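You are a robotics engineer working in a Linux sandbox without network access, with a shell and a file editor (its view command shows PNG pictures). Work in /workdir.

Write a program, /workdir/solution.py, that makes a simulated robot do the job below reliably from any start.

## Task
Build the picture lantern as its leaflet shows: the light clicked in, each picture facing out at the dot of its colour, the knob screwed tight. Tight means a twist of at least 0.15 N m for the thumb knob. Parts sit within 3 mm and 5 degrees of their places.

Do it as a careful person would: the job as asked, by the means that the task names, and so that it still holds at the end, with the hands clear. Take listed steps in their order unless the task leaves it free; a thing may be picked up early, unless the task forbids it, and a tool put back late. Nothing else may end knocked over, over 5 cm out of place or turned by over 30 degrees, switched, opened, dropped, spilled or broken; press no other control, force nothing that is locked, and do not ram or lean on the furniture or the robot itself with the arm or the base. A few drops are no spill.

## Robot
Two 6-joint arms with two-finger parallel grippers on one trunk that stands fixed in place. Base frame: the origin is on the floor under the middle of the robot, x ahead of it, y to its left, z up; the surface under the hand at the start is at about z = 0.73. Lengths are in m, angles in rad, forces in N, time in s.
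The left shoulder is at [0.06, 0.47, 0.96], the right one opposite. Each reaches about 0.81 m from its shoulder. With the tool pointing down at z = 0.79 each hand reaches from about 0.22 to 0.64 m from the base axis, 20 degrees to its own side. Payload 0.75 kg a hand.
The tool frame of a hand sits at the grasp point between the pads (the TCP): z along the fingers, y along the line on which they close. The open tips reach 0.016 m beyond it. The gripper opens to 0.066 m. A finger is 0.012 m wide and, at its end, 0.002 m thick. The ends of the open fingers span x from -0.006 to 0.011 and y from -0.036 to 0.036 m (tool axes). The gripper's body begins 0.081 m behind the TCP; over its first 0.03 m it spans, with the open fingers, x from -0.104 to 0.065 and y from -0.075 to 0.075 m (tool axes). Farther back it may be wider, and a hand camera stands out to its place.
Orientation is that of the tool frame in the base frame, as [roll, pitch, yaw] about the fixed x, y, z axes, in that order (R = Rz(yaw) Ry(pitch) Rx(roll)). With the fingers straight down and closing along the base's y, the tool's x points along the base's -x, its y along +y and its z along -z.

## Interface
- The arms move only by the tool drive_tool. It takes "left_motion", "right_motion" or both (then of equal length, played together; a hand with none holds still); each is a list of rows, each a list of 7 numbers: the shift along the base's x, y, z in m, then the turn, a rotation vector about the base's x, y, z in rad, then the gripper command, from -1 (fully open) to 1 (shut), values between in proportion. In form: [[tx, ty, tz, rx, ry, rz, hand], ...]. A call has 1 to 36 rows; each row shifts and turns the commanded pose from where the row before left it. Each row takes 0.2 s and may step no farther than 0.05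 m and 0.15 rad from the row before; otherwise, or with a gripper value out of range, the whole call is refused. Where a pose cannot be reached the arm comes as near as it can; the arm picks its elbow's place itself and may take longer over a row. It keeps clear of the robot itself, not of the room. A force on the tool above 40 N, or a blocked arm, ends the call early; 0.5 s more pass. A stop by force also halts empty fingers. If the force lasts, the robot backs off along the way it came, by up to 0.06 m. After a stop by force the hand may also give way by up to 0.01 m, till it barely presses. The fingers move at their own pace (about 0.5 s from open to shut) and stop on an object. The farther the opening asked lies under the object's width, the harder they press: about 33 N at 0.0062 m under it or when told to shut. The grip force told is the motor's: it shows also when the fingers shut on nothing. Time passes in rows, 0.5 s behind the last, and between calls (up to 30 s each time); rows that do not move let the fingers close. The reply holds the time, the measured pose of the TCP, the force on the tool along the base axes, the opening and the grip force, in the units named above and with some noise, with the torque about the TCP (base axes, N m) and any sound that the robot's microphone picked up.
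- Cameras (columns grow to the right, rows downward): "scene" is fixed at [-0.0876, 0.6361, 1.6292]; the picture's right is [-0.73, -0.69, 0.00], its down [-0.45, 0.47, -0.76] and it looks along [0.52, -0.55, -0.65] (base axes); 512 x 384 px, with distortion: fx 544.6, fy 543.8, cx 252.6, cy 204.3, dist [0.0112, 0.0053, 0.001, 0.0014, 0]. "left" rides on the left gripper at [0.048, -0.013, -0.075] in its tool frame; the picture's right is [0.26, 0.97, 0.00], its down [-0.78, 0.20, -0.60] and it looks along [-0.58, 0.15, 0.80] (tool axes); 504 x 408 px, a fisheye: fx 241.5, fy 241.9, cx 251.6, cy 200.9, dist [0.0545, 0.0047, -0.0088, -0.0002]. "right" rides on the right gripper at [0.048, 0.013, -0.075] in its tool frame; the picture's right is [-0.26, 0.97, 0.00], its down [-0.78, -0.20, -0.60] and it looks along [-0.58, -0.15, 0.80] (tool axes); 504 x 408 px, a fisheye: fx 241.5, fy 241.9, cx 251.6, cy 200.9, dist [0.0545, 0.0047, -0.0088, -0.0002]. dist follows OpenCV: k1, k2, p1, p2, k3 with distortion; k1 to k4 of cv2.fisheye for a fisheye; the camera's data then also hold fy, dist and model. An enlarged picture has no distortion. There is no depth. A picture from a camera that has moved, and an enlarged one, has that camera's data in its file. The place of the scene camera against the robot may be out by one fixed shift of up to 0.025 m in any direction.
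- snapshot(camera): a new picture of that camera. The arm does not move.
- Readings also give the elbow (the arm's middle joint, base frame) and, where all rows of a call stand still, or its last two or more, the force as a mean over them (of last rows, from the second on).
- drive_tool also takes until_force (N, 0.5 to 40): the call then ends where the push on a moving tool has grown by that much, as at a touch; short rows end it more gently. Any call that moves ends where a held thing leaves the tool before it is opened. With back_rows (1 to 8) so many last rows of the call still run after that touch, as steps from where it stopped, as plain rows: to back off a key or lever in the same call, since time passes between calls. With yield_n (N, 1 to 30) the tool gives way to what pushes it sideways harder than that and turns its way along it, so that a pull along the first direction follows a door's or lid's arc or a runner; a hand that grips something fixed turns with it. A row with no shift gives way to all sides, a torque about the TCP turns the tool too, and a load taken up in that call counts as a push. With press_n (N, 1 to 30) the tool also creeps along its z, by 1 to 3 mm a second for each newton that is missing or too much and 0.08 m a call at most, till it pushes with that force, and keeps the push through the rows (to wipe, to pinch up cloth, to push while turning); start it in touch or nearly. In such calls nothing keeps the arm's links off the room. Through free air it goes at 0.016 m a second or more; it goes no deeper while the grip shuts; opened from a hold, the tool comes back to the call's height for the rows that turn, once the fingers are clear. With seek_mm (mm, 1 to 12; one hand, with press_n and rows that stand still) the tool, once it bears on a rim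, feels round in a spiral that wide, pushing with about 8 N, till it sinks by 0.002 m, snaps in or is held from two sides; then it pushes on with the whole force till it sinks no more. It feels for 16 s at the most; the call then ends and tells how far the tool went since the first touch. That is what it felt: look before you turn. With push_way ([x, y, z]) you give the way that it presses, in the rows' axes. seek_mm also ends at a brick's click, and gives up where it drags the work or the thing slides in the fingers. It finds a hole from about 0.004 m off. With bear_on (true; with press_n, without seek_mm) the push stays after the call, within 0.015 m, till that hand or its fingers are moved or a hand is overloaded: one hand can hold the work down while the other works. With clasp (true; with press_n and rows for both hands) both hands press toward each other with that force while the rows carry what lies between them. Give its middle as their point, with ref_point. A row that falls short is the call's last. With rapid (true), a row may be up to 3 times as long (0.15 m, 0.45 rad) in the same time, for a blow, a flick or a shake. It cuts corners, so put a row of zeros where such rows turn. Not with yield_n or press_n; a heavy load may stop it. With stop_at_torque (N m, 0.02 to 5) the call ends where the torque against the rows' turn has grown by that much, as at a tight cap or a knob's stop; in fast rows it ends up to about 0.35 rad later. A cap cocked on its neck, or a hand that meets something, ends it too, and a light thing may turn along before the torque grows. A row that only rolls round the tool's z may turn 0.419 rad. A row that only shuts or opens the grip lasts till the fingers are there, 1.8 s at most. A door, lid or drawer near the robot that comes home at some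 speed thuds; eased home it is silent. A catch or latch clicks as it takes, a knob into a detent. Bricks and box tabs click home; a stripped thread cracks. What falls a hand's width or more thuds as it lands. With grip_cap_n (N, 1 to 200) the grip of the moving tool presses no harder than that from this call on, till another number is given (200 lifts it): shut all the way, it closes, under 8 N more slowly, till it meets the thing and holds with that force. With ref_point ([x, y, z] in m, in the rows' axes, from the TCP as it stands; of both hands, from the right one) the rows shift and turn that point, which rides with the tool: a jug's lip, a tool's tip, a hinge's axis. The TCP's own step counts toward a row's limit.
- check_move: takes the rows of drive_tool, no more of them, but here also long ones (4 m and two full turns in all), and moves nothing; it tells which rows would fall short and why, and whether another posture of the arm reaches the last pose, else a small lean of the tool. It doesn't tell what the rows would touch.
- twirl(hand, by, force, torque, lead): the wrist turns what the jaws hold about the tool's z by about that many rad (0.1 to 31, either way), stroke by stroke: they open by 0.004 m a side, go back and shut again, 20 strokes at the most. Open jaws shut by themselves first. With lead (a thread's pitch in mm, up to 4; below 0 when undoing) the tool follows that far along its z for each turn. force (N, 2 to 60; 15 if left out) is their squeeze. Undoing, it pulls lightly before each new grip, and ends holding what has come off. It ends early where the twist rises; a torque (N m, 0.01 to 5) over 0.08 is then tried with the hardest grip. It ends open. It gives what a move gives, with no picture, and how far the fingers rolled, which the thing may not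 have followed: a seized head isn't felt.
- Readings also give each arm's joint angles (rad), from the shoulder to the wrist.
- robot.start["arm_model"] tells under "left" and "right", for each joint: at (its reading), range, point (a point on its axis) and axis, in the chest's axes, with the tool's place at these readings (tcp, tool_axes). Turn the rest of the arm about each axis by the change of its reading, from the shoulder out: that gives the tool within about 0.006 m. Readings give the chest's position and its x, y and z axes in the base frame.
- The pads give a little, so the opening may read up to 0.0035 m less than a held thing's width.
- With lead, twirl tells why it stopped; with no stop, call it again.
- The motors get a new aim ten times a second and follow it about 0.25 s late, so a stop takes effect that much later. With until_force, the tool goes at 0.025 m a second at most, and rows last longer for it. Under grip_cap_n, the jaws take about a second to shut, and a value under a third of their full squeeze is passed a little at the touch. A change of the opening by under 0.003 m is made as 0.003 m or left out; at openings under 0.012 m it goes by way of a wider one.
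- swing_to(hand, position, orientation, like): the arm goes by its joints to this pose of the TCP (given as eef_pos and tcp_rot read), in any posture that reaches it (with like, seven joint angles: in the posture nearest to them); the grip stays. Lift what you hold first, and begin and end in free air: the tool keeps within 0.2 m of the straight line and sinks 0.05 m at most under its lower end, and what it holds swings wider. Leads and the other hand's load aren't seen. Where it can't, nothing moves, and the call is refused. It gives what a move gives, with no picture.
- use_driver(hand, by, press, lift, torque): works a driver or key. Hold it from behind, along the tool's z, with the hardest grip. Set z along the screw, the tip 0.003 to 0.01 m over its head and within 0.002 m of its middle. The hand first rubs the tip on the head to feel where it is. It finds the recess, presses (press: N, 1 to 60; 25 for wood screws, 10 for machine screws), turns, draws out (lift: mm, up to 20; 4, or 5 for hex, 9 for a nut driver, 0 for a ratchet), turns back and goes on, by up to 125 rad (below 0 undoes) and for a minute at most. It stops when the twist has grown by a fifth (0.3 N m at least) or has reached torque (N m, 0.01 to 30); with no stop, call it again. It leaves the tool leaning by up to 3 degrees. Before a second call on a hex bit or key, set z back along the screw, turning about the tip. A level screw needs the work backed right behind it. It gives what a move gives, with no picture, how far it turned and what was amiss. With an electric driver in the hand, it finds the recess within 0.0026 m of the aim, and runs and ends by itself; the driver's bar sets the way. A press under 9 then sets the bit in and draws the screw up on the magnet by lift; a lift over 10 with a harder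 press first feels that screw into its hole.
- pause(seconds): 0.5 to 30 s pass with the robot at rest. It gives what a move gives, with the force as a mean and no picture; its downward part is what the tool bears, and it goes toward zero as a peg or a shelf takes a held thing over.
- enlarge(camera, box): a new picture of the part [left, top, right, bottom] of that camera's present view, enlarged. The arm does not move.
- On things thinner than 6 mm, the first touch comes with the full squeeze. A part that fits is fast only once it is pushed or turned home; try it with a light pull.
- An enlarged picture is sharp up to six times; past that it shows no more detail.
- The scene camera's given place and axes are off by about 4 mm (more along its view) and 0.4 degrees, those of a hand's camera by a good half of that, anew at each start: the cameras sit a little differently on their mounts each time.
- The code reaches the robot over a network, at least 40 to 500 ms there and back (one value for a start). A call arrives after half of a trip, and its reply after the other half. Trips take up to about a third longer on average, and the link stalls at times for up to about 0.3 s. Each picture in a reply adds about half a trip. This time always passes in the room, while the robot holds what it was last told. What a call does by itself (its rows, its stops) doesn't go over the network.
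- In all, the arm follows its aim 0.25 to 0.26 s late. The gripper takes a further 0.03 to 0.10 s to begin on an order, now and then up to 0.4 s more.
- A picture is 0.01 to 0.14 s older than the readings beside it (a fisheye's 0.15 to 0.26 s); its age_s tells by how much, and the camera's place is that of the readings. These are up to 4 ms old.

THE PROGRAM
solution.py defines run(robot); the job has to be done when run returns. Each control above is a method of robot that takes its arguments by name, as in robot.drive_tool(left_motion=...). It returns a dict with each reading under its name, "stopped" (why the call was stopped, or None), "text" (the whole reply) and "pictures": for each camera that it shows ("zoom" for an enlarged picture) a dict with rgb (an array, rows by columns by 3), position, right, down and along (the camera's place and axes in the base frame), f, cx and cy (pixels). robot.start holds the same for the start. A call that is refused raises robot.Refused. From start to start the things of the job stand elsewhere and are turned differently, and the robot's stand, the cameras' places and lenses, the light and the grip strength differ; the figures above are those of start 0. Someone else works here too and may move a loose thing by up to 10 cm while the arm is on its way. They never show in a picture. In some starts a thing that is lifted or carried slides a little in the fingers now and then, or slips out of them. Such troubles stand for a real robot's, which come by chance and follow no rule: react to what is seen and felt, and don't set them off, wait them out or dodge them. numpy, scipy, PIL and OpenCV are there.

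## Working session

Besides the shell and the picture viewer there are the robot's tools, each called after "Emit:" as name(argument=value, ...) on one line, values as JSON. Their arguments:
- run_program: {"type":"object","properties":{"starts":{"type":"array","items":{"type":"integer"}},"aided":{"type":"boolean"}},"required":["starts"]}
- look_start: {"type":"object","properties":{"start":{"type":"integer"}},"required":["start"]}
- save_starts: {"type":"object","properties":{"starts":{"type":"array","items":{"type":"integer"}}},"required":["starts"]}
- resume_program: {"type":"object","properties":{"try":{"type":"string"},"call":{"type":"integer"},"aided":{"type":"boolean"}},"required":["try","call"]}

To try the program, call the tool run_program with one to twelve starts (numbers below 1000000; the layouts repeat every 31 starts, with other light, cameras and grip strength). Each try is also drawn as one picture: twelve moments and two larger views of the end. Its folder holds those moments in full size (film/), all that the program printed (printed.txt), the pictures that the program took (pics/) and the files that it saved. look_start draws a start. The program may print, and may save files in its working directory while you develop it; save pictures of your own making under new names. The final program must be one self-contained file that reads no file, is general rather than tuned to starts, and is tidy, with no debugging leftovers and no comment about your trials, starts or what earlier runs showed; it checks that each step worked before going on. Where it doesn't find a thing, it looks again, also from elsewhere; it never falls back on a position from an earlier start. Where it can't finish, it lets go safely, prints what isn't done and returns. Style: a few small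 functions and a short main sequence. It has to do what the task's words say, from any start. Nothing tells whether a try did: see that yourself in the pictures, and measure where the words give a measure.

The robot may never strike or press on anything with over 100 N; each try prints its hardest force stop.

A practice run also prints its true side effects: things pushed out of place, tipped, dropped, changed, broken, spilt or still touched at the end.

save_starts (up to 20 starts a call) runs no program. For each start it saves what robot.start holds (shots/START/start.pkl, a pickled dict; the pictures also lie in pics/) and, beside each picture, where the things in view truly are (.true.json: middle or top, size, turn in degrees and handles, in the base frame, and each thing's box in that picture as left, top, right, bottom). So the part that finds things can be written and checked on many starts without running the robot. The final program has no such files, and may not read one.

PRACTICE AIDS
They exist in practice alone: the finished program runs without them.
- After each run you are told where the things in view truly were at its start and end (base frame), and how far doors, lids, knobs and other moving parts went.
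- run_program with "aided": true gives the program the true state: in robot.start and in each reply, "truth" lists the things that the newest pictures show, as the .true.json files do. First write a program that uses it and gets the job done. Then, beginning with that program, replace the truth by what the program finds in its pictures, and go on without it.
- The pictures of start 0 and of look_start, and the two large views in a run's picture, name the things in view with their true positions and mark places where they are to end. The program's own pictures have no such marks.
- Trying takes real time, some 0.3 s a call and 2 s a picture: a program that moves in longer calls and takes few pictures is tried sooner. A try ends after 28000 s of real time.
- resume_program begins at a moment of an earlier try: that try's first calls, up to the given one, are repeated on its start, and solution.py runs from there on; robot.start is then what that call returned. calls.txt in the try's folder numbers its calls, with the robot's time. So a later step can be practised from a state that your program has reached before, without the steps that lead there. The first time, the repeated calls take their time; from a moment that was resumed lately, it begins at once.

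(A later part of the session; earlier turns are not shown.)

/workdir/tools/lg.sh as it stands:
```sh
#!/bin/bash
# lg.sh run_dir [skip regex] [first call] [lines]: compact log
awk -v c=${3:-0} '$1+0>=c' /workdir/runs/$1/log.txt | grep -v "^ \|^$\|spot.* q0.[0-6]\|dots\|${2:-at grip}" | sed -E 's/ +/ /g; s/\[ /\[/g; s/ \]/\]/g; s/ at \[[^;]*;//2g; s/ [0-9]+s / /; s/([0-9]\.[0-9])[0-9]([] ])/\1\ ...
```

Emit:
run_program(starts=[4,9,10,11,14,12,16,18,3,8])

```text
start 4: the program ran to its end; ended at 2371 s after 1285 calls; force stops 0; side effects: none; picture: runs/041_start4/film.png
truly, at the start (base frame, m): lantern base middle [0.52, 0.032, 0.743], turned 4.0 degrees; corner post middle [0.484, 0.367, 0.79], turned -88.0 degrees; corner post middle [0.486, 0.307, 0.79], turned -88.0 degrees; corner post middle [0.489, 0.247, 0.79], turned -88.0 degrees; corner post middle [0.491, 0.187, 0.79], turned -88.0 degrees; blue picture panel middle [0.628, 0.342, 0.779], turned -88.0 degrees; orange picture panel middle [0.555, 0.34, 0.779], turned -88.0 degrees; green picture panel middle [0.56, 0.22, 0.779], turned -88.0 degrees; purple picture panel middle [0.632, 0.223, 0.779], turned -88.0 degrees; light globe middle [0.32, -0.051, 0.75], turned 73.0 degrees; ceiling plate middle [0.594, -0.161, 0.772], turned -89.0 degrees; lantern roof middle [0.646, -0.368, 0.764], turned -104.0 degrees; light module middle [0.449, -0.414, 0.747], turned 171.0 degrees; thumb knob middle [0.494, -0.181, 0.756], turned -123.0 degrees; lantern roof board middle [0.556, -0.237, 0.738], turned -89.0 degrees
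truly, at the end (base frame, m): lantern base middle [0.293, 0.032, 0.743], turned 5.0 degrees; corner post middle [0.343, -0.01, 0.799], turned -175.0 degrees; corner post middle [0.251, -0.017, 0.799], turned -175.0 degrees; corner post middle [0.244, 0.074, 0.799], turned -175.0 degrees; corner post middle [0.335, 0.082, 0.799], turned -175.0 degrees; blue picture panel middle [0.297, -0.013, 0.8], turned 4.0 degrees; orange picture panel middle [0.339, 0.035, 0.8], turned 94.0 degrees; green picture panel middle [0.29, 0.078, 0.8], turned -176.0 degrees; purple picture panel middle [0.247, 0.028, 0.8], turned -86.0 degrees; light globe middle [0.293, 0.033, 0.791], turned -121.0 degrees; ceiling plate middle [0.293, 0.032, 0.871], turned 4.0 degrees; lantern roof middle [0.293, 0.032, 0.871], turned 7.0 degrees; light module middle [0.293, 0.032, 0.761], turned -131.0 degrees; thumb knob middle [0.293, 0.032, 0.897], turned 29.0 degrees; lantern wall board middle [0.541, 0.3, 0.738], turned -94.0 degrees; lantern roof board middle [0.556, -0.237, 0.738], turned -89.0 degrees
trouble: the light isn't where it was
trouble: the panel doesn't sit right
done

start 9: the program ran to its end; ended at 1755 s after 1175 calls; force stops 0; side effects: none; picture: runs/041_start9/film.png
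truly, at the start (base frame, m): lantern base middle [0.567, -0.052, 0.743], turned 91.0 degrees; corner post middle [0.49, 0.275, 0.79], turned -90.0 degrees; corner post middle [0.49, 0.215, 0.79], turned -90.0 degrees; corner post middle [0.49, 0.155, 0.79], turned -90.0 degrees; corner post middle [0.49, 0.095, 0.79], turned -90.0 degrees; blue picture panel middle [0.633, 0.245, 0.779], turned -90.0 degrees; orange picture panel middle [0.56, 0.245, 0.779], turned -90.0 degrees; green picture panel middle [0.56, 0.125, 0.779], turned -90.0 degrees; purple picture panel middle [0.633, 0.125, 0.779], turned -90.0 degrees; light globe middle [0.421, -0.265, 0.751], turned 49.0 degrees; ceiling plate middle [0.617, -0.275, 0.772], turned 145.0 degrees; lantern roof middle [0.653, -0.473, 0.764], turned 9.0 degrees; light module middle [0.494, -0.453, 0.752], turned -178.0 degrees; thumb knob middle [0.448, -0.106, 0.739], turned -26.0 degrees; lantern roof board middle [0.561, -0.361, 0.738], turned -88.0 degrees
truly, at the end (base frame, m): lantern base middle [0.298, 0.023, 0.743], turned 87.0 degrees; corner post middle [0.341, -0.025, 0.799], turned 177.0 degrees; corner post middle [0.249, -0.02, 0.799], turned 177.0 degrees; corner post middle [0.254, 0.072, 0.799], turned 177.0 degrees; corner post middle [0.346, 0.067, 0.799], turned 177.0 degrees; blue picture panel middle [0.344, 0.021, 0.8], turned 86.0 degrees; orange picture panel middle [0.301, 0.069, 0.8], turned 176.0 degrees; green picture panel middle [0.252, 0.026, 0.8], turned -94.0 degrees; purple picture panel middle [0.295, -0.023, 0.8], turned -4.0 degrees; light globe middle [0.298, 0.023, 0.791], turned 91.0 degrees; ceiling plate middle [0.298, 0.023, 0.871], turned 176.0 degrees; lantern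 roof middle [0.298, 0.023, 0.871], turned 84.0 degrees; light module middle [0.298, 0.023, 0.761], turned -129.0 degrees; thumb knob middle [0.298, 0.023, 0.897], turned -19.0 degrees; lantern roof board middle [0.561, -0.361, 0.738], turned -88.0 degrees; lantern wall board middle [0.552, 0.211, 0.738], turned -100.0 degrees
trouble: the globe isn't where it was
done

start 10: the program ran to its end; ended at 2181 s after 1136 calls; force stops 0; side effects: none; picture: runs/041_start10/film.png
truly, at the start (base frame, m): lantern base middle [0.593, 0.096, 0.743], turned -97.0 degrees; corner post middle [0.54, 0.425, 0.79], turned -90.0 degrees; corner post middle [0.54, 0.365, 0.79], turned -90.0 degrees; corner post middle [0.54, 0.305, 0.79], turned -90.0 degrees; corner post middle [0.54, 0.245, 0.79], turned -90.0 degrees; blue picture panel middle [0.683, 0.395, 0.779], turned -90.0 degrees; orange picture panel middle [0.61, 0.395, 0.779], turned -90.0 degrees; green picture panel middle [0.61, 0.275, 0.779], turned -90.0 degrees; purple picture panel middle [0.683, 0.275, 0.779], turned -90.0 degrees; light globe middle [0.553, -0.192, 0.768], turned 101.0 degrees; ceiling plate middle [0.65, -0.12, 0.772], turned -90.0 degrees; lantern roof middle [0.73, -0.309, 0.762], turned 17.0 degrees; light module middle [0.517, -0.362, 0.747], turned -55.0 degrees; thumb knob middle [0.52, -0.129, 0.756], turned -88.0 degrees; lantern roof board middle [0.61, -0.195, 0.738], turned -90.0 degrees
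truly, at the end (base frame, m): lantern base middle [0.296, 0.036, 0.743], turned -97.0 degrees; corner post middle [0.348, 0.076, 0.799], turned 173.0 degrees; corner post middle [0.336, -0.015, 0.799], turned 173.0 degrees; corner post middle [0.244, -0.003, 0.799], turned 173.0 degrees; corner post middle [0.256, 0.088, 0.799], turned 173.0 degrees; blue picture panel middle [0.25, 0.043, 0.8], turned -98.0 degrees; orange picture panel middle [0.289, -0.009, 0.8], turned -8.0 degrees; green picture panel middle [0.342, 0.031, 0.8], turned 82.0 degrees; purple picture panel middle [0.302, 0.082, 0.8], turned 172.0 degrees; light globe middle [0.296, 0.037, 0.791], turned 138.0 degrees; ceiling plate middle [0.296, 0.037, 0.871], turned -98.0 degrees; lantern roof middle [0.297, 0.036, 0.871], turned -8.0 degrees; light module middle [0.296, 0.036, 0.761], turned 2.0 degrees; thumb knob middle [0.296, 0.037, 0.897], turned 84.0 degrees; lantern wall board middle [0.585, 0.338, 0.738], turned -86.0 degrees; yellow t-shirt middle [0.484, -0.678, 0.768], its own corners (two of the hem, then the upper outer ends) [[0.468, -0.698, 0.735], [0.477, -0.647, 0.736], [0.448, -0.594, 0.735], [0.535, -0.724, 0.735]], the middle of its top edge [0.48, -0.652, 0.804], 18% lying open
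done

start 11: the program ran to its end; ended at 1545 s after 1032 calls; force stops 0; side effects: none; picture: runs/041_start11/film.png
truly, at the start (base frame, m): lantern base middle [0.603, 0.12, 0.743], turned 166.0 degrees; corner post middle [0.49, 0.475, 0.79], turned -90.0 degrees; corner post middle [0.49, 0.415, 0.79], turned -90.0 degrees; corner post middle [0.49, 0.355, 0.79], turned -90.0 degrees; corner post middle [0.49, 0.295, 0.79], turned -90.0 degrees; blue picture panel middle [0.633, 0.445, 0.779], turned -90.0 degrees; orange picture panel middle [0.56, 0.445, 0.779], turned -90.0 degrees; green picture panel middle [0.56, 0.325, 0.779], turned -90.0 degrees; purple picture panel middle [0.633, 0.325, 0.779], turned -90.0 degrees; light globe middle [0.474, -0.149, 0.768], turned -101.0 degrees; ceiling plate middle [0.605, -0.066, 0.772], turned -91.0 degrees; lantern roof middle [0.65, -0.227, 0.764], turned -120.0 degrees; light module middle [0.497, -0.314, 0.747], turned -68.0 degrees; thumb knob middle [0.423, -0.096, 0.739], turned 156.0 degrees; lantern wall board middle [0.56, 0.385, 0.738], turned -90.0 degrees; lantern roof board middle [0.564, -0.14, 0.738], turned -91.0 degrees
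truly, at the end (base frame, m): lantern base middle [0.297, 0.035, 0.743], turned 169.0 degrees; corner post middle [0.351, 0.072, 0.799], turned -101.0 degrees; corner post middle [0.334, -0.019, 0.799], turned 169.0 degrees; corner post middle [0.243, -0.002, 0.799], turned 169.0 degrees; corner post middle [0.261, 0.09, 0.799], turned 169.0 degrees; blue picture panel middle [0.307, 0.081, 0.8], turned 168.0 degrees; orange picture panel middle [0.252, 0.043, 0.8], turned -102.0 degrees; green picture panel middle [0.288, -0.01, 0.8], turned -11.0 degrees; purple picture panel middle [0.342, 0.026, 0.8], turned 78.0 degrees; light globe middle [0.297, 0.035, 0.791], turned -61.0 degrees; ceiling plate middle [0.296, 0.039, 0.875], turned -103.0 degrees; lantern roof middle [0.297, 0.039, 0.875], turned -104.0 degrees; light module middle [0.297, 0.035, 0.761], turned -66.0 degrees; thumb knob middle [0.297, 0.041, 0.903], turned 85.0 degrees; yellow t-shirt middle [0.434, -0.628, 0.768], its own corners (two of the hem, then the upper outer ends) [[0.418, -0.648, 0.735], [0.427, -0.597, 0.736], [0.398, -0.544, 0.735], [0.485, -0.674, 0.735]], the middle of its top edge [0.43, -0.602, 0.804], 18% lying open; press basket middle [0.43, -0.62, 0.757], turned -90.0 degrees
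trouble: the right arm can't get there
trouble: there is no free way for the right hand
trouble: there is no free way for the right hand
trouble: there is no free way for the right hand
trouble: there is no free way for the right hand
FAILED in knob Failure('gave up')

start 14: the program ran to its end; ended at 2045 s after 1339 calls; force stops 0; side effects: none; picture: runs/041_start14/film.png
truly, at the start (base frame, m): lantern base middle [0.598, 0.037, 0.743], turned 159.0 degrees; corner post middle [0.49, 0.375, 0.79], turned -90.0 degrees; corner post middle [0.49, 0.315, 0.79], turned -90.0 degrees; corner post middle [0.49, 0.255, 0.79], turned -90.0 degrees; corner post middle [0.49, 0.195, 0.79], turned -90.0 degrees; blue picture panel middle [0.633, 0.345, 0.779], turned -90.0 degrees; orange picture panel middle [0.56, 0.345, 0.779], turned -90.0 degrees; green picture panel middle [0.56, 0.225, 0.779], turned -90.0 degrees; purple picture panel middle [0.633, 0.225, 0.779], turned -90.0 degrees; light globe middle [0.439, -0.037, 0.751], turned -116.0 degrees; ceiling plate middle [0.626, -0.167, 0.772], turned -6.0 degrees; lantern roof middle [0.638, -0.376, 0.764], turned 8.0 degrees; light module middle [0.511, -0.415, 0.747], turned 82.0 degrees; thumb knob middle [0.41, -0.119, 0.739], turned -89.0 degrees; lantern wall board middle [0.56, 0.285, 0.738], turned -90.0 degrees; lantern roof board middle [0.561, -0.233, 0.738], turned -92.0 degrees
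truly, at the end (base frame, m): lantern base middle [0.298, 0.031, 0.743], turned 160.0 degrees; corner post middle [0.357, 0.059, 0.799], turned -110.0 degrees; corner post middle [0.325, -0.028, 0.799], turned -110.0 degrees; corner post middle [0.239, 0.004, 0.799], turned 161.0 degrees; corner post middle [0.27, 0.09, 0.799], turned -110.0 degrees; blue picture panel middle [0.313, 0.074, 0.8], turned 160.0 degrees; orange picture panel middle [0.255, 0.047, 0.8], turned -110.0 degrees; green picture panel middle [0.282, -0.012, 0.8], turned -20.0 degrees; purple picture panel middle [0.341, 0.015, 0.8], turned 70.0 degrees; light globe middle [0.298, 0.031, 0.791], turned -150.0 degrees; ceiling plate middle [0.298, 0.031, 0.871], turned 70.0 degrees; lantern roof middle [0.298, 0.031, 0.871], turned 71.0 degrees; light module middle [0.298, 0.031, 0.761], turned 142.0 degrees; thumb knob middle [0.298, 0.031, 0.897], turned 23.0 degrees; lantern wall board middle [0.543, 0.304, 0.738], turned -98.0 degrees; lantern roof board middle [0.561, -0.233, 0.738], turned -92.0 degrees
trouble: the globe isn't where it was
done

start 12: the program ran to its end; ended at 1654 s after 1057 calls; force stops 0; side effects: none; picture: runs/041_start12/film.png
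truly, at the start (base frame, m): lantern base middle [0.49, -0.031, 0.743], turned -27.0 degrees; corner post middle [0.49, 0.325, 0.79], turned -90.0 degrees; corner post middle [0.49, 0.265, 0.79], turned -90.0 degrees; corner post middle [0.49, 0.205, 0.79], turned -90.0 degrees; corner post middle [0.49, 0.145, 0.79], turned -90.0 degrees; blue picture panel middle [0.633, 0.295, 0.779], turned -90.0 degrees; orange picture panel middle [0.56, 0.295, 0.779], turned -90.0 degrees; green picture panel middle [0.56, 0.175, 0.779], turned -90.0 degrees; purple picture panel middle [0.633, 0.175, 0.779], turned -90.0 degrees; light globe middle [0.417, -0.211, 0.751], turned 2.0 degrees; ceiling plate middle [0.6, -0.22, 0.772], turned -90.0 degrees; lantern roof middle [0.682, -0.378, 0.762], turned 80.0 degrees; light module middle [0.49, -0.385, 0.752], turned 180.0 degrees; thumb knob middle [0.514, -0.243, 0.756], turned -81.0 degrees; lantern roof board middle [0.56, -0.295, 0.738], turned -90.0 degrees; lantern wall board middle [0.56, 0.235, 0.738], turned -90.0 degrees
truly, at the end (base frame, m): lantern base middle [0.283, 0.021, 0.743], turned -28.0 degrees; corner post middle [0.346, 0.04, 0.799], turned -118.0 degrees; corner post middle [0.303, -0.042, 0.799], turned -117.0 degrees; corner post middle [0.221, 0.001, 0.799], turned -117.0 degrees; corner post middle [0.264, 0.083, 0.799], turned -118.0 degrees; blue picture panel middle [0.262, -0.02, 0.8], turned -29.0 degrees; orange picture panel middle [0.324, -0.001, 0.8], turned 61.0 degrees; green picture panel middle [0.306, 0.061, 0.8], turned 151.0 degrees; purple picture panel middle [0.243, 0.043, 0.8], turned -118.0 degrees; light globe middle [0.283, 0.021, 0.791], turned 35.0 degrees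; ceiling plate middle [0.283, 0.021, 0.871], turned -29.0 degrees; lantern roof middle [0.284, 0.021, 0.871], turned 150.0 degrees; light module middle [0.283, 0.021, 0.761], turned -127.0 degrees; thumb knob middle [0.283, 0.021, 0.897], turned -45.0 degrees; lantern wall board middle [0.55, 0.256, 0.738], turned -99.0 degrees; lantern roof board middle [0.56, -0.295, 0.738], turned -90.0 degrees
done

start 16: the program ran to its end; ended at 1873 s after 1235 calls; force stops 0; side effects: none; picture: runs/041_start16/film.png
truly, at the start (base frame, m): lantern base middle [0.602, 0.104, 0.743], turned -77.0 degrees; corner post middle [0.49, 0.425, 0.79], turned -90.0 degrees; corner post middle [0.49, 0.365, 0.79], turned -90.0 degrees; corner post middle [0.49, 0.305, 0.79], turned -90.0 degrees; corner post middle [0.49, 0.245, 0.79], turned -90.0 degrees; blue picture panel middle [0.633, 0.395, 0.779], turned -90.0 degrees; orange picture panel middle [0.56, 0.395, 0.779], turned -90.0 degrees; green picture panel middle [0.56, 0.275, 0.779], turned -90.0 degrees; purple picture panel middle [0.633, 0.275, 0.779], turned -90.0 degrees; light globe middle [0.421, -0.024, 0.751], turned 175.0 degrees; ceiling plate middle [0.6, -0.12, 0.772], turned -90.0 degrees; lantern roof middle [0.6, -0.27, 0.764], turned -90.0 degrees; light module middle [0.49, -0.285, 0.752], turned 180.0 degrees; thumb knob middle [0.452, -0.094, 0.756], turned 55.0 degrees; lantern wall board middle [0.56, 0.335, 0.738], turned -90.0 degrees; lantern roof board middle [0.56, -0.195, 0.738], turned -90.0 degrees
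truly, at the end (base frame, m): lantern base middle [0.296, 0.033, 0.743], turned -77.0 degrees; corner post middle [0.352, -0.002, 0.799], turned -167.0 degrees; corner post middle [0.262, -0.022, 0.799], turned -167.0 degrees; corner post middle [0.241, 0.067, 0.799], turned -167.0 degrees; corner post middle [0.331, 0.088, 0.799], turned -167.0 degrees; blue picture panel middle [0.251, 0.023, 0.8], turned -78.0 degrees; orange picture panel middle [0.307, -0.012, 0.8], turned 12.0 degrees; green picture panel middle [0.341, 0.043, 0.8], turned 102.0 degrees; purple picture panel middle [0.287, 0.078, 0.8], turned -168.0 degrees; light globe middle [0.297, 0.033, 0.791], turned -166.0 degrees; ceiling plate middle [0.296, 0.033, 0.871], turned 12.0 degrees; lantern roof middle [0.297, 0.033, 0.871], turned 10.0 degrees; light module middle [0.296, 0.033, 0.761], turned 145.0 degrees; thumb knob middle [0.296, 0.033, 0.897], turned -45.0 degrees; lantern wall board middle [0.536, 0.341, 0.738], turned -90.0 degrees; yellow t-shirt middle [0.434, -0.678, 0.768], its own corners (two of the hem, then the upper outer ends) [[0.418, -0.698, 0.735], [0.427, -0.647, 0.736], [0.398, -0.594, 0.735], [0.485, -0.724, 0.735]], the middle of its top edge [0.43, -0.652, 0.804], 18% lying open
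done

start 18: the program ran to its end; ended at 1863 s after 1143 calls; force stops 0; side effects: none; picture: runs/041_start18/film.png
truly, at the start (base frame, m): lantern base middle [0.597, 0.133, 0.743], turned 95.0 degrees; corner post middle [0.49, 0.475, 0.79], turned -90.0 degrees; corner post middle [0.49, 0.415, 0.79], turned -90.0 degrees; corner post middle [0.49, 0.355, 0.79], turned -90.0 degrees; corner post middle [0.49, 0.295, 0.79], turned -90.0 degrees; blue picture panel middle [0.633, 0.445, 0.779], turned -90.0 degrees; orange picture panel middle [0.56, 0.445, 0.779], turned -90.0 degrees; green picture panel middle [0.56, 0.325, 0.779], turned -90.0 degrees; purple picture panel middle [0.633, 0.325, 0.779], turned -90.0 degrees; light globe middle [0.418, 0.035, 0.751], turned 28.0 degrees; ceiling plate middle [0.62, -0.115, 0.772], turned 12.0 degrees; lantern roof middle [0.613, -0.272, 0.764], turned 169.0 degrees; light module middle [0.473, -0.225, 0.752], turned 178.0 degrees; thumb knob middle [0.5, -0.047, 0.756], turned 133.0 degrees; lantern roof board middle [0.546, -0.138, 0.738], turned -92.0 degrees; lantern wall board middle [0.56, 0.385, 0.738], turned -90.0 degrees
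truly, at the end (base frame, m): lantern base middle [0.303, 0.035, 0.743], turned 99.0 degrees; corner post middle [0.356, -0.003, 0.799], turned -170.0 degrees; corner post middle [0.264, -0.018, 0.799], turned -171.0 degrees; corner post middle [0.249, 0.073, 0.799], turned -171.0 degrees; corner post middle [0.34, 0.088, 0.799], turned -171.0 degrees; blue picture panel middle [0.349, 0.042, 0.8], turned 100.0 degrees; orange picture panel middle [0.295, 0.081, 0.8], turned -170.0 degrees; green picture panel middle [0.257, 0.028, 0.8], turned -80.0 degrees; purple picture panel middle [0.309, -0.01, 0.8], turned 9.0 degrees; light globe middle [0.302, 0.036, 0.791], turned 81.0 degrees; ceiling plate middle [0.302, 0.035, 0.871], turned 99.0 degrees; lantern roof middle [0.302, 0.035, 0.871], turned -82.0 degrees; light module middle [0.303, 0.035, 0.761], turned -150.0 degrees; thumb knob middle [0.302, 0.035, 0.897], turned 43.0 degrees; lantern wall board middle [0.517, 0.346, 0.738], turned -81.0 degrees; yellow t-shirt middle [0.434, -0.628, 0.768], its own corners (two of the hem, then the upper outer ends) [[0.418, -0.648, 0.735], [0.427, -0.597, 0.736], [0.398, -0.544, 0.735], [0.485, -0.674, 0.735]], the middle of its top edge [0.43, -0.602, 0.804], 18% lying open
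trouble: the panel isn't where it was
trouble: the panel isn't where it was
trouble: the panel isn't where it was
trouble: the panel isn't where it was
trouble: the panel isn't where it was
done

start 3: the program ran to its end; ended at 1710 s after 1021 calls; force stops 0; side effects: none; picture: runs/041_start3/film.png
truly, at the start (base frame, m): lantern base middle [0.598, 0.068, 0.743], turned -23.0 degrees; corner post middle [0.49, 0.425, 0.79], turned -90.0 degrees; corner post middle [0.49, 0.365, 0.79], turned -90.0 degrees; corner post middle [0.49, 0.305, 0.79], turned -90.0 degrees; corner post middle [0.49, 0.245, 0.79], turned -90.0 degrees; blue picture panel middle [0.632, 0.395, 0.779], turned -90.0 degrees; orange picture panel middle [0.56, 0.395, 0.779], turned -90.0 degrees; green picture panel middle [0.56, 0.275, 0.779], turned -90.0 degrees; purple picture panel middle [0.632, 0.275, 0.779], turned -90.0 degrees; light globe middle [0.464, -0.182, 0.768], turned -175.0 degrees; ceiling plate middle [0.6, -0.12, 0.772], turned -90.0 degrees; lantern roof middle [0.661, -0.288, 0.764], turned 103.0 degrees; light module middle [0.49, -0.285, 0.752], turned 180.0 degrees; thumb knob middle [0.433, -0.083, 0.739], turned -28.0 degrees
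truly, at the end (base frame, m): lantern base middle [0.286, 0.028, 0.743], turned -24.0 degrees; corner post middle [0.347, 0.052, 0.799], turned -114.0 degrees; corner post middle [0.31, -0.033, 0.799], turned -113.0 degrees; corner post middle [0.223, 0.005, 0.799], turned 157.0 degrees; corner post middle [0.259, 0.091, 0.8], turned -114.0 degrees; blue picture panel middle [0.267, -0.014, 0.8], turned -24.0 degrees; orange picture panel middle [0.329, 0.011, 0.8], turned 66.0 degrees; green picture panel middle [0.305, 0.07, 0.8], turned 156.0 degrees; purple picture panel middle [0.241, 0.049, 0.8], turned -113.0 degrees; light globe middle [0.285, 0.027, 0.791], turned -144.0 degrees; ceiling plate middle [0.291, 0.026, 0.876], turned -100.0 degrees; lantern roof middle [0.29, 0.026, 0.876], turned 80.0 degrees; light module middle [0.286, 0.028, 0.761], turned -136.0 degrees; thumb knob middle [0.289, 0.027, 0.905], turned -169.0 degrees; lantern wall board middle [0.538, 0.338, 0.738], turned -88.0 degrees; yellow t-shirt middle [0.434, -0.678, 0.768], its own corners (two of the hem, then the upper outer ends) [[0.419, -0.698, 0.735], [0.427, -0.647, 0.736], [0.398, -0.594, 0.735], [0.485, -0.724, 0.735]], the middle of its top edge [0.43, -0.652, 0.804], 18% lying open
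trouble: stopped in row 1 (right hand): the held thing left the tool; the commanded pose is now the measured one
trouble: the roof isn't where it was
trouble: lost sight of the roof
trouble: lost sight of the roof
trouble: stopped in row 2 (right hand): the held thing left the tool; the commanded pose is now the measured one
FAILED in knob Failure('gave up')

start 8: the program ran to its end; ended at 1712 s after 1143 calls; force stops 0; side effects: none; picture: runs/041_start8/film.png
truly, at the start (base frame, m): lantern base middle [0.534, 0.051, 0.743], turned -19.0 degrees; corner post middle [0.49, 0.375, 0.79], turned -90.0 degrees; corner post middle [0.49, 0.315, 0.79], turned -90.0 degrees; corner post middle [0.49, 0.255, 0.79], turned -90.0 degrees; corner post middle [0.49, 0.195, 0.79], turned -90.0 degrees; blue picture panel middle [0.633, 0.345, 0.779], turned -90.0 degrees; orange picture panel middle [0.56, 0.345, 0.779], turned -90.0 degrees; green picture panel middle [0.56, 0.225, 0.779], turned -90.0 degrees; purple picture panel middle [0.633, 0.225, 0.779], turned -90.0 degrees; light globe middle [0.415, -0.083, 0.751], turned 59.0 degrees; ceiling plate middle [0.561, -0.196, 0.772], turned 87.0 degrees; lantern roof middle [0.662, -0.401, 0.762], turned -30.0 degrees; light module middle [0.49, -0.335, 0.752], turned 180.0 degrees; thumb knob middle [0.434, -0.174, 0.746], turned 79.0 degrees; lantern wall board middle [0.56, 0.285, 0.738], turned -90.0 degrees; lantern roof board middle [0.56, -0.245, 0.738], turned -90.0 degrees
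truly, at the end (base frame, m): lantern base middle [0.293, 0.032, 0.743], turned -18.0 degrees; corner post middle [0.353, 0.062, 0.799], turned -108.0 degrees; corner post middle [0.325, -0.026, 0.799], turned -108.0 degrees; corner post middle [0.235, 0.003, 0.799], turned 162.0 degrees; corner post middle [0.264, 0.09, 0.799], turned -108.0 degrees; blue picture panel middle [0.279, -0.012, 0.8], turned -17.0 degrees; orange picture panel middle [0.339, 0.017, 0.8], turned 73.0 degrees; green picture panel middle [0.307, 0.076, 0.8], turned 163.0 degrees; purple picture panel middle [0.25, 0.047, 0.8], turned -108.0 degrees; light globe middle [0.293, 0.032, 0.791], turned 88.0 degrees; ceiling plate middle [0.299, 0.03, 0.875], turned 163.0 degrees; lantern roof middle [0.299, 0.03, 0.875], turned 70.0 degrees; light module middle [0.293, 0.032, 0.761], turned -119.0 degrees; thumb knob middle [0.301, 0.03, 0.901], turned 5.0 degrees; lantern wall board middle [0.545, 0.304, 0.738], turned -97.0 degrees; lantern roof board middle [0.56, -0.245, 0.738], turned -90.0 degrees
done
```

```bash
cd /workdir; for r in 041_start8 041_start3 041_start11; do echo $r; c=$(grep "CHECKPOINT panel3" runs/$r/log.txt | cut -d' ' -f1); d=$(grep "CHECKPOINT roof" runs/$r/log.txt | cut -d' ' -f1); bash tools/lg.sh $r "at grip\|spot\|rack parts\|refit\|inspect\|enter\|shut\|plan\|align" $((c+1)) 200 | awk -v d=$d '$1<=d' | sed -E 's/ at \[[^;]*;//; s/ mis .*//; s/post q/P/g; s/panel q/L/g' | cut -c1-110; done
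```

```text
041_start8
799 obs plate q0.8 base q0.9 P0.8 P0.7 P0.7 P0.8 L0.8 L0.8 L0.8 L0.0
802 obs plate q0.8 base q0.9 P0.7 P0.4 P0.7 P0.8 L0.9 L0.6 L0.3 L0.0
809 sink [1.9 -0.5 1.4 -6.9 -7.8 -4.3]
811 obs plate q0.8 base q0.9 P0.8 P0.6 P0.6 P0.9 L0.8 L0.0 L0.0 L0.0
811 seated? [0.5 -0.4 0.6 -8.1 -28.2 -7.0]
816 obs plate q0.8 base q0.9 P0.8 P0.7 P0.7 P0.8 L0.8 L0.0 L0.0 L0.0
816 released [-0.6 -0.5 0.0 2.1 -15.2 -2.9]
816 CHECKPOINT plate 816
847 obs roof q0.9 base q0.9 P0.9 P0.9 P0.8 P0.8 L0.7 L0.0 L0.7 L0.0 plate q0.9
850 obs roof q0.9 base q0.9 P0.9 P0.9 P0.9 P0.8 L0.7 L0.0 L0.7 L0.0 plate q0.8
859 sink [-0.6 -0.6 25.8 -14.3 -2.7 -0.3]
860 rubbed [-0.5 -0.3 25.8 -11.4 -5.5 -2.4]
861 sink [-0.7 -0.4 25.8 -9.7 -3.5 -7.4]
862 rubbed [-0.6 -0.1 25.7 -6.8 -3.5 -9.7]
863 sink [-0.3 -2.2 26.1 -13.5 -9.2 0.0]
864 rubbed [-0.5 0.1 25.7 -2.6 -12.5 -1.5]
866 obs roof q0.9 base q0.9 P0.9 P0.9 P0.9 P0.8 L0.7 L0.0 L0.7 L0.0 plate q0.9
866 seated? [0.2 -2.5 26.9 2.3 -10.1 -3.8]
870 obs roof q0.9 base q0.9 P0.9 P0.9 P0.9 P0.8 L0.7 L0.0 L0.7 L0.0 plate q0.8
884 sink [-1.9 1.8 1.3 24.3 -1.4 5.1]
886 obs roof q0.9 base q0.9 P0.9 P0.9 P0.8 P0.9 L0.7 L0.0 L0.7 L0.0 plate q0.6
886 seated? [-0.9 0.0 2.4 20.5 -3.9 1.6]
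891 obs roof q0.9 base q0.9 P0.9 P0.9 P0.8 P0.9 L0.7 L0.0 L0.7 L0.8 plate q0.7
891 released [-0.2 -0.4 0.6 -6.5 -3.7 -3.6]
891 CHECKPOINT roof 891
041_start3
760 obs plate q0.8 base q0.9 P0.8 P0.6 P0.8 P0.8 L0.9 L0.6 L0.6 L0.8
763 obs plate q0.8 base q0.9 P0.8 P0.2 P0.8 P0.8 L0.9 L0.0 L-0.1 L0.6
771 sink [0.3 0.6 0.5 0.3 -3.1 3.9]
773 obs plate q0.8 base q0.9 P0.9 P0.6 P0.9 P0.9 L0.8 L0.0 L0.0 L0.6
773 seated? [0.1 0.5 0.5 0.1 -3.8 1.9]
778 obs plate q0.9 base q0.9 P0.8 P0.8 P0.8 P0.8 L0.8 L0.0 L0.0 L0.8
778 released [0.5 0.6 0.6 0.3 1.7 -0.4]
778 CHECKPOINT plate 778
806 obs roof q0.9 base q0.9 P0.9 P0.8 P0.8 P0.8 L0.8 L0.0 L0.8 L0.0 plate q0.9
809 obs roof q0.9 base q0.9 P0.9 P0.8 P0.9 P0.8 L0.8 L0.0 L0.8 L0.2 plate q0.8
818 sink [1.2 0.0 16.3 5.1 -7.2 -1.1]
819 sink [0.6 0.6 8.8 7.4 -4.0 -2.5]
820 sink [1.4 -0.1 0.7 4.6 -7.3 -1.2]
822 obs roof q0.9 base q0.9 P0.9 P0.9 P0.9 P0.9 L0.8 L0.0 L0.8 L0.5 plate q0.6
822 seated? [1.1 -0.0 0.5 2.9 -12.4 -0.9]
827 obs roof q0.9 base q0.9 P0.9 P0.9 P0.8 P0.9 L0.8 L0.0 L0.8 L0.8 plate q0.7
827 released [1.1 0.1 0.7 4.2 -7.1 -3.9]
827 CHECKPOINT roof 827
041_start11
771 obs plate q0.8 base q0.9 P0.8 P0.6 P0.7 P0.7 L0.2 L0.8 L0.5 L0.9 light q-0.0 mis
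774 obs plate q0.8 base q0.9 P0.8 P0.7 P0.2 P0.7 L0.2 L0.8 L0.1 L0.9 light q-0.0 mis
783 sink [0.4 1.9 1.2 6.2 -3.2 3.0]
785 obs plate q0.8 base q0.9 P0.9 P0.8 P0.0 P0.9 L0.0 L0.0 L0.0 L0.7
785 seated? [0.5 1.0 1.3 9.9 -2.7 0.2]
790 obs plate q0.8 base q0.9 P0.8 P0.8 P0.0 P0.9 L0.0 L0.1 L0.0 L0.7
790 released [0.5 -0.3 1.0 -1.4 -1.0 -0.4]
790 CHECKPOINT plate 790
817 obs roof q0.9 base q0.9 P0.9 P0.9 P0.7 P0.8 L0.0 L0.7 L0.0 L0.8 plate q0.8
820 obs roof q0.9 base q0.9 P0.9 P0.9 P0.8 P0.8 L0.0 L0.7 L0.0 L0.8 plate q0.7
828 sink [0.0 -1.2 16.4 1.5 -0.6 -0.9]
829 sink [0.3 -1.3 10.1 1.6 1.2 -2.7]
830 sink [0.9 -1.1 0.3 -1.3 -3.7 -6.3]
832 obs roof q0.9 base q0.9 P0.9 P0.9 P0.9 P0.9 L0.0 L0.7 L0.0 L0.8 plate q0.6
832 seated? [0.7 -1. 0.8 -0.5 -8.7 -6.6]
837 obs roof q0.9 base q0.9 P0.9 P0.9 P0.8 P0.9 L0.8 L0.7 L0.0 L0.8 plate q0.7
837 released [0.8 -1.0 0.8 -2.2 -5.2 -8.0]
837 CHECKPOINT roof 837
```

```bash
cd /workdir; for r in 041_start8 041_start11 041_start3; do echo $r; d=$(grep "CHECKPOINT roof" runs/$r/log.txt | cut -d' ' -f1); grep -v "^ " runs/$r/log.txt | awk -v d=$d '$1>d' | grep "gauge\|clasp\|stroke\|tight\|stud\|RETRY\|SHORT" | sed -E 's/ +/ /g; s/\[ /[/g; s/ [0-9]+s / /; s/gauge \[[0-9]*\] roof (q[0-9.]*) at (\[[^]]*\]) tilt ([0-9.]*).*gap/G \1 \2 t\3 gap/; s/([0-9]\.[0-9])[0-9]+([] ])/\1\2/g; s/\. / /g' | cut -c1-170 | head -30; done
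```

```text
041_start8
937 on stud [-0.9 0.2 7.3 10.5 -5.6 -2.6 ]
951 G q0.9 [293.8 28.2 854.6] t0.6 gap 6.4 twist -24.2 
958 clasp [-0.8 1.2 9.3 ] 27.5
960 stroke 2.6 0.1 [-0.4 0.5 11.7]
966 G q0.9 [294.6 28.3 854.7] t0.6 gap 5.5 twist -31.8 
975 clasp [0.6 -0.2 9.9] 27.2
977 stroke 2.5 0.0 [1.2 -1.8 11.6]
983 G q0.9 [294.1 28.7 854.7] t0.5 gap 4.6 twist -38.0 
992 clasp [0.7 -0.9 12.4 ] 27.5
998 clasp [0.1 1.4 10.8] 27.5
1004 clasp [-0.1 0.6 6.1] 27.7
1006 stroke 2.6 0.0 [0.2 1.5 4.2]
1012 G q0.9 [294 28.4 854.8] t0.6 gap 3.5 twist -43.7 
1017 clasp [0.0 -0.4 5.5] 27.7
1019 stroke 2.6 0.0 [-0.3 0.0 9.2]
1025 G q0.9 [294.4 28.6 854.9] t0.5 gap 2.6 twist -53.9 
1035 clasp [-1.4 -2.1 13.8] 25.8
1043 clasp [0.6 0.4 8.7] 27.4
1045 stroke 2.5 0.1 [0.1 0.9 12.3]
1051 G q0.9 [294.2 28.3 854.9] t0.5 gap 1.8 twist -59.4 
1059 clasp [0.2 -1.1 7.6] 27.7
1061 stroke 2.5 0.0 [-0.3 1.2 9.3]
1067 G q0.9 [293.7 28.2 854.8] t0.6 gap 1.0 twist -53.4 
1074 clasp [-0.0 -0.1 8.1] 27.4
1076 stroke 2.5 0.0 [-1.2 -1.2 12.0]
1081 G q0.9 [297 26.2 858.4] t3.9 gap 0.2 twist -89.0 
1097 clasp [-0.8 0.2 3.2] 26.6
1104 clasp [0.0 -0.7 8.2] 26.6
1115 tight idle 0.0 [0 0 14 13 16 20 25 21 24 19 20 17.] [-0.1 1.6 1.4]
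1122 G q0.9 [297.1 25.9 858.2] t3.9 gap 0.2 twist -95.7 
041_start11
882 on stud [0.1 1.2 6.8 -14.4 11.7 -5.6]
896 G q0.9 [302.9 33.6 855.4] t1.0 gap 7.0 twist 3.8 
901 clasp [0.1 -0.8 7.5] 27.0
903 stroke 2.6 0.0 [0.0 -0.1 8.0]
909 G q0.9 [302.9 33.5 857 ] t1.1 gap 6.1 twist -14.9 
917 clasp [0.4 -0.0 8.8 ] 27.5
919 stroke 2.5 0.0 [-0.3 1.9 7.2]
925 G q0.9 [303.4 33.2 856.4] t1.0 gap 4.9 twist -18.7 
934 clasp [-1.7 1.2 10.7 ] 27.2
940 clasp [-2.7 0.7 4.2 ] 27.0
942 stroke 2.5 0.0 [-2.4 0.6 4.8]
948 G q0.9 [302.6 32.9 856.3] t1.1 gap 3.9 twist -16.6 
958 clasp [-0.8 0.6 10.4] 27.5
960 stroke 2.5 0.0 [-1.1 1.2 9.8]
966 G q0.9 [303.2 33.3 856.3] t1.1 gap 3.0 twist -27.3 
973 clasp [0.3 -0.7 7.8] 27.0
975 stroke 2.5 0.0 [0.5 -1.1 11.0]
981 G q0.9 [302.9 35 861.7] t4.1 gap 2.3 twist -36.1 
988 clasp [0.9 1.0 3.9] 27.4
990 stroke 2.5 0.0 [0.3 1.6 2.7]
992 SHORT ['right hand out of reach, approached as far as the arm can: row 4 (row 4: the arm is stretched; short by 0.0 m and 0.0 rad)'] 5
992 RETRY OutOfReach("the right arm can't get there") 
1001 RETRY Failure('there is no free way for the right hand') 
1010 RETRY Failure('there is no free way for the right hand') 
1019 RETRY Failure('there is no free way for the right hand') 
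1028 RETRY Failure('there is no free way for the right hand') 
041_start3
847 RETRY Failure('stopped in row 1 (right hand): the held thing left the tool; the commanded pose is now the measured one') 
889 on stud [-0.0 0.9 7.7 0.4 10.7 2.9]
903 G q0.9 [281.9 32.2 857.1] t0.6 gap 6.7 twist -0.1 
913 clasp [1.3 0.4 10.3] 27.6
915 stroke 2.5 0.0 [4.5 4.8 12.3 ]
921 G q0.9 [281.4 36 861.1] t3.9 gap 5.8 twist -37.2 
932 clasp [0.3 0.1 3.9] 27.1
934 stroke 2.5 0.0 [-0.0 2.1 1.5]
943 G q0.7 [285.9 31.7 860.7] t3.8 gap 5.3 twist 57.5 
953 clasp [0.4 -1.7 5.9] 27.2
955 stroke 2.5 0.1 [1.8 1.3 3.1]
961 RETRY Failure("the roof isn't where it was") 
968 RETRY Failure('lost sight of the roof') 
975 RETRY Failure('lost sight of the roof') 
987 G q0.7 [290.6 27.5 858.9] t1.2 gap 8.4 twist 290.9 
995 clasp [0.1 0.2 5.7 ] 27.7
997 stroke 2.5 0.1 [3.2 1.0 5.0]
1003 G q0.9 [290.2 22.3 861.9] t3.8 gap 8.0 twist 182.7 
1012 RETRY Failure('stopped in row 2 (right hand): the held thing left the tool; the commanded pose is now the measured one') 
```

```bash
cd /workdir; wc -l src/*.py solution.py; cat src/h_zknob.py
```

```text
    73 src/a_geom.py
    83 src/b_shape.py
   114 src/b_shape2.py
   191 src/c_view.py
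   249 src/d_arm.py
   108 src/e_kinds.py
   240 src/f_bench.py
   169 src/g_skills.py
   243 src/h_seat.py
   120 src/h_zknob.py
   142 src/i_steps.py
    70 src/j_main.py
  1896 solution.py
  3698 total


# ---------------------------------------------------------------- screwing the knob

ROOF_TOP, STROKE = 0.034, 2.6
TIGHT, AMPLE = 0.2, 0.27


def start_knob(bench, knob, roof):
    """Set the knob on the stud and give it a first turn."""
    arm, place = fetch(bench, knob, seat_pose("knob"), 0)
    mouth = bring(bench, arm, place)
    enter(bench, arm, place, mouth)
    observe(bench, arm, knob, mouth)
    miss = offset(bench, knob, place)
    log("on stud", miss * 1e3)  # DEV
    if miss[2] > depth(knob) or norm(miss[:2]) > 0.003:
        raise Failure("the knob misses the stud")
    knob.attach(roof)
    bench.worker, arm.held = arm, None
    arm.roll(STROKE - arm.q[5], knob.middle)
    let_go(arm, "knob")


def gauge(bench, knob, roof):
    """How much of the roof shows under the knob's rim, and how far the roof is twisted on the base."""
    arm, base = bench.worker, Thing("base", bench.base.pose)
    refit(bench, arm, roof, 0.006, turns=(0, 0.1, -0.1, -0.2))
    view = bench.partner(arm).picture(np.r_[knob.corners, base.corners])
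    view.pose, view.blockers = bench.mismatch @ view.pose, view.blockers + [arm.hand]
    others = [thing for thing in bench.things if thing is not bench.base]
    fit([view], [roof], {view: (0.004, 0.01)}, (20, 20, 12, 6, 3, 2), others)
    fit([view], [base], {base: (0.004, 0.04)}, (20, 20, 12, 6, 3, 2), others)
    sides = bearing(carry(inv(roof.pose), view.pose[:3, 3])) + np.r_[-0.8:-0.35:4j, 0.35:0.8:4j]
    rim = (0.0136 * spin(Z, sides) @ X)[:, None] + np.outer(ROOF_TOP + np.arange(-1, 11, 0.1) * MM, Z)
    gap = (np.median((tints(view, carry(roof.pose, rim))[..., 0] < -0.2).sum(1)) * 0.1 - 1) * MM
    knob.local, twist = pose((ROOF_TOP + max(gap, 0)) * Z), between(likest("base", base.pose, roof.pose), roof.pose)[5]
    note_fit("gauge", [view], [roof, knob, base], others, "gap", gap * 1e3, "twist", twist * 1e3, told(arm))  # DEV
    if gap > 0.0098:
        knob.attach(None)
        raise Failure("the knob isn't on the stud")
    return gap, twist


def knob_grip(arm, knob):
    """The tool pose, rolled as the hand is now, that has the middle of the pads on the knob's rim."""
    facing = likest("knob", knob.pose, arm.pose @ turned(np.pi * X))
    return facing @ pose(0.007 * Z, rot(np.pi * X) @ rot(-PADS[0] / (TOOL + PADS[2]) * Y)) @ pose(-PADS)


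def back_off(bench, knob, roof, roll):
    """Let the knob go, roll the hand back over it and look."""
    arm = bench.worker
    arm.open(0.066)
    arm.settle(raised(knob_grip(arm, knob), 0.032), 0.006)
    arm.roll(roll - arm.q[5], arm.pads)
    return gauge(bench, knob, roof)


def clasp(arm, knob, force, lowest):
    """Take the knob by its rim, so that the fingertips stay clear of the roof."""
    grip = knob_grip(arm, knob)
    for _ in range(6):
        arm.open(0.066)
        arm.settle(raised(grip, 0.004), 0.002, arm.pads)
        arm.settle(grip, 0.001, arm.pads)
        arm.relax()
        arm.open(0, force)
        arm.relax()
        at = carry(inv(knob.pose), arm.pads)
        log("clasp", at * 1e3, arm.width * 1e3)  # DEV
        if holds(arm, "knob") and lowest < at[2] < 0.0105 and norm(at[:2]) < 0.003:
            return
    raise Failure("can't get a good grip on the knob")


def stroke(bench, knob, roof):
    """Turn the knob as far as the wrist goes, in a grip too light to strain the lantern; returns the gap before."""
    arm, gap = bench.worker, back_off(bench, knob, roof, -STROKE)[0]
    clasp(arm, knob, 6, 0.003)
    with contextlib.suppress(Failure):
        arm.roll(STROKE - arm.q[5], arm.pads, 0.14 if gap > 0.002 else 0.075, stop_at_torque=0.08)
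    log("stroke", arm.q[5], arm.twist, carry(inv(knob.pose), arm.pads) * 1e3)  # DEV
    return gap


def nudge(arm):
    """Roll the hand a little further; returns the torque that it takes."""
    arm.roll(0.035, arm.pads)
    return arm.twist


def tighten(bench, knob, roof):
    """Bear down on the knob, which steadies the lantern, and turn it in small steps; tells whether it got tight."""
    arm, twists, most = bench.worker, [0, 0], 0
    back_off(bench, knob, roof, -1)
    idle = np.mean([nudge(arm) for _ in range(5)])
    clasp(arm, knob, 200, 0.0065)
    arm.press(arm.pads, 7)
    for count in range(38):
        twists.append(nudge(arm) - idle)
        most = max(most, np.mean(twists[-3:]))
        if most > AMPLE or carry(inv(knob.pose), arm.pads)[2] < 0.0015 or count > 8 and np.mean(twists[-4:]) < 0.055:
            break
    log("tight ", "idle", idle, (np.array(twists) * 100).round(), carry(inv(knob.pose), arm.pads) * 1e3)  # DEV
    bench.partner(arm).picture(np.r_[knob.corners, bench.base.corners]), log("loaded", told(arm))  # DEV
    arm.relax()
    return most > TIGHT and back_off(bench, knob, roof, 0)[0] < 0.0015


def straighten(bench, knob, roof):
    """Turn back, in a light grip, what the lantern's top has been twisted by."""
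    arm = bench.worker
    for _ in range(4):
        twist = back_off(bench, knob, roof, 0)[1]
        if abs(twist) < 0.06:
            return
        clasp(arm, knob, 6, 0.003)
        arm.roll(twist + 0.02, arm.pads, 0.03)
    raise Failure("the roof stays twisted")
```

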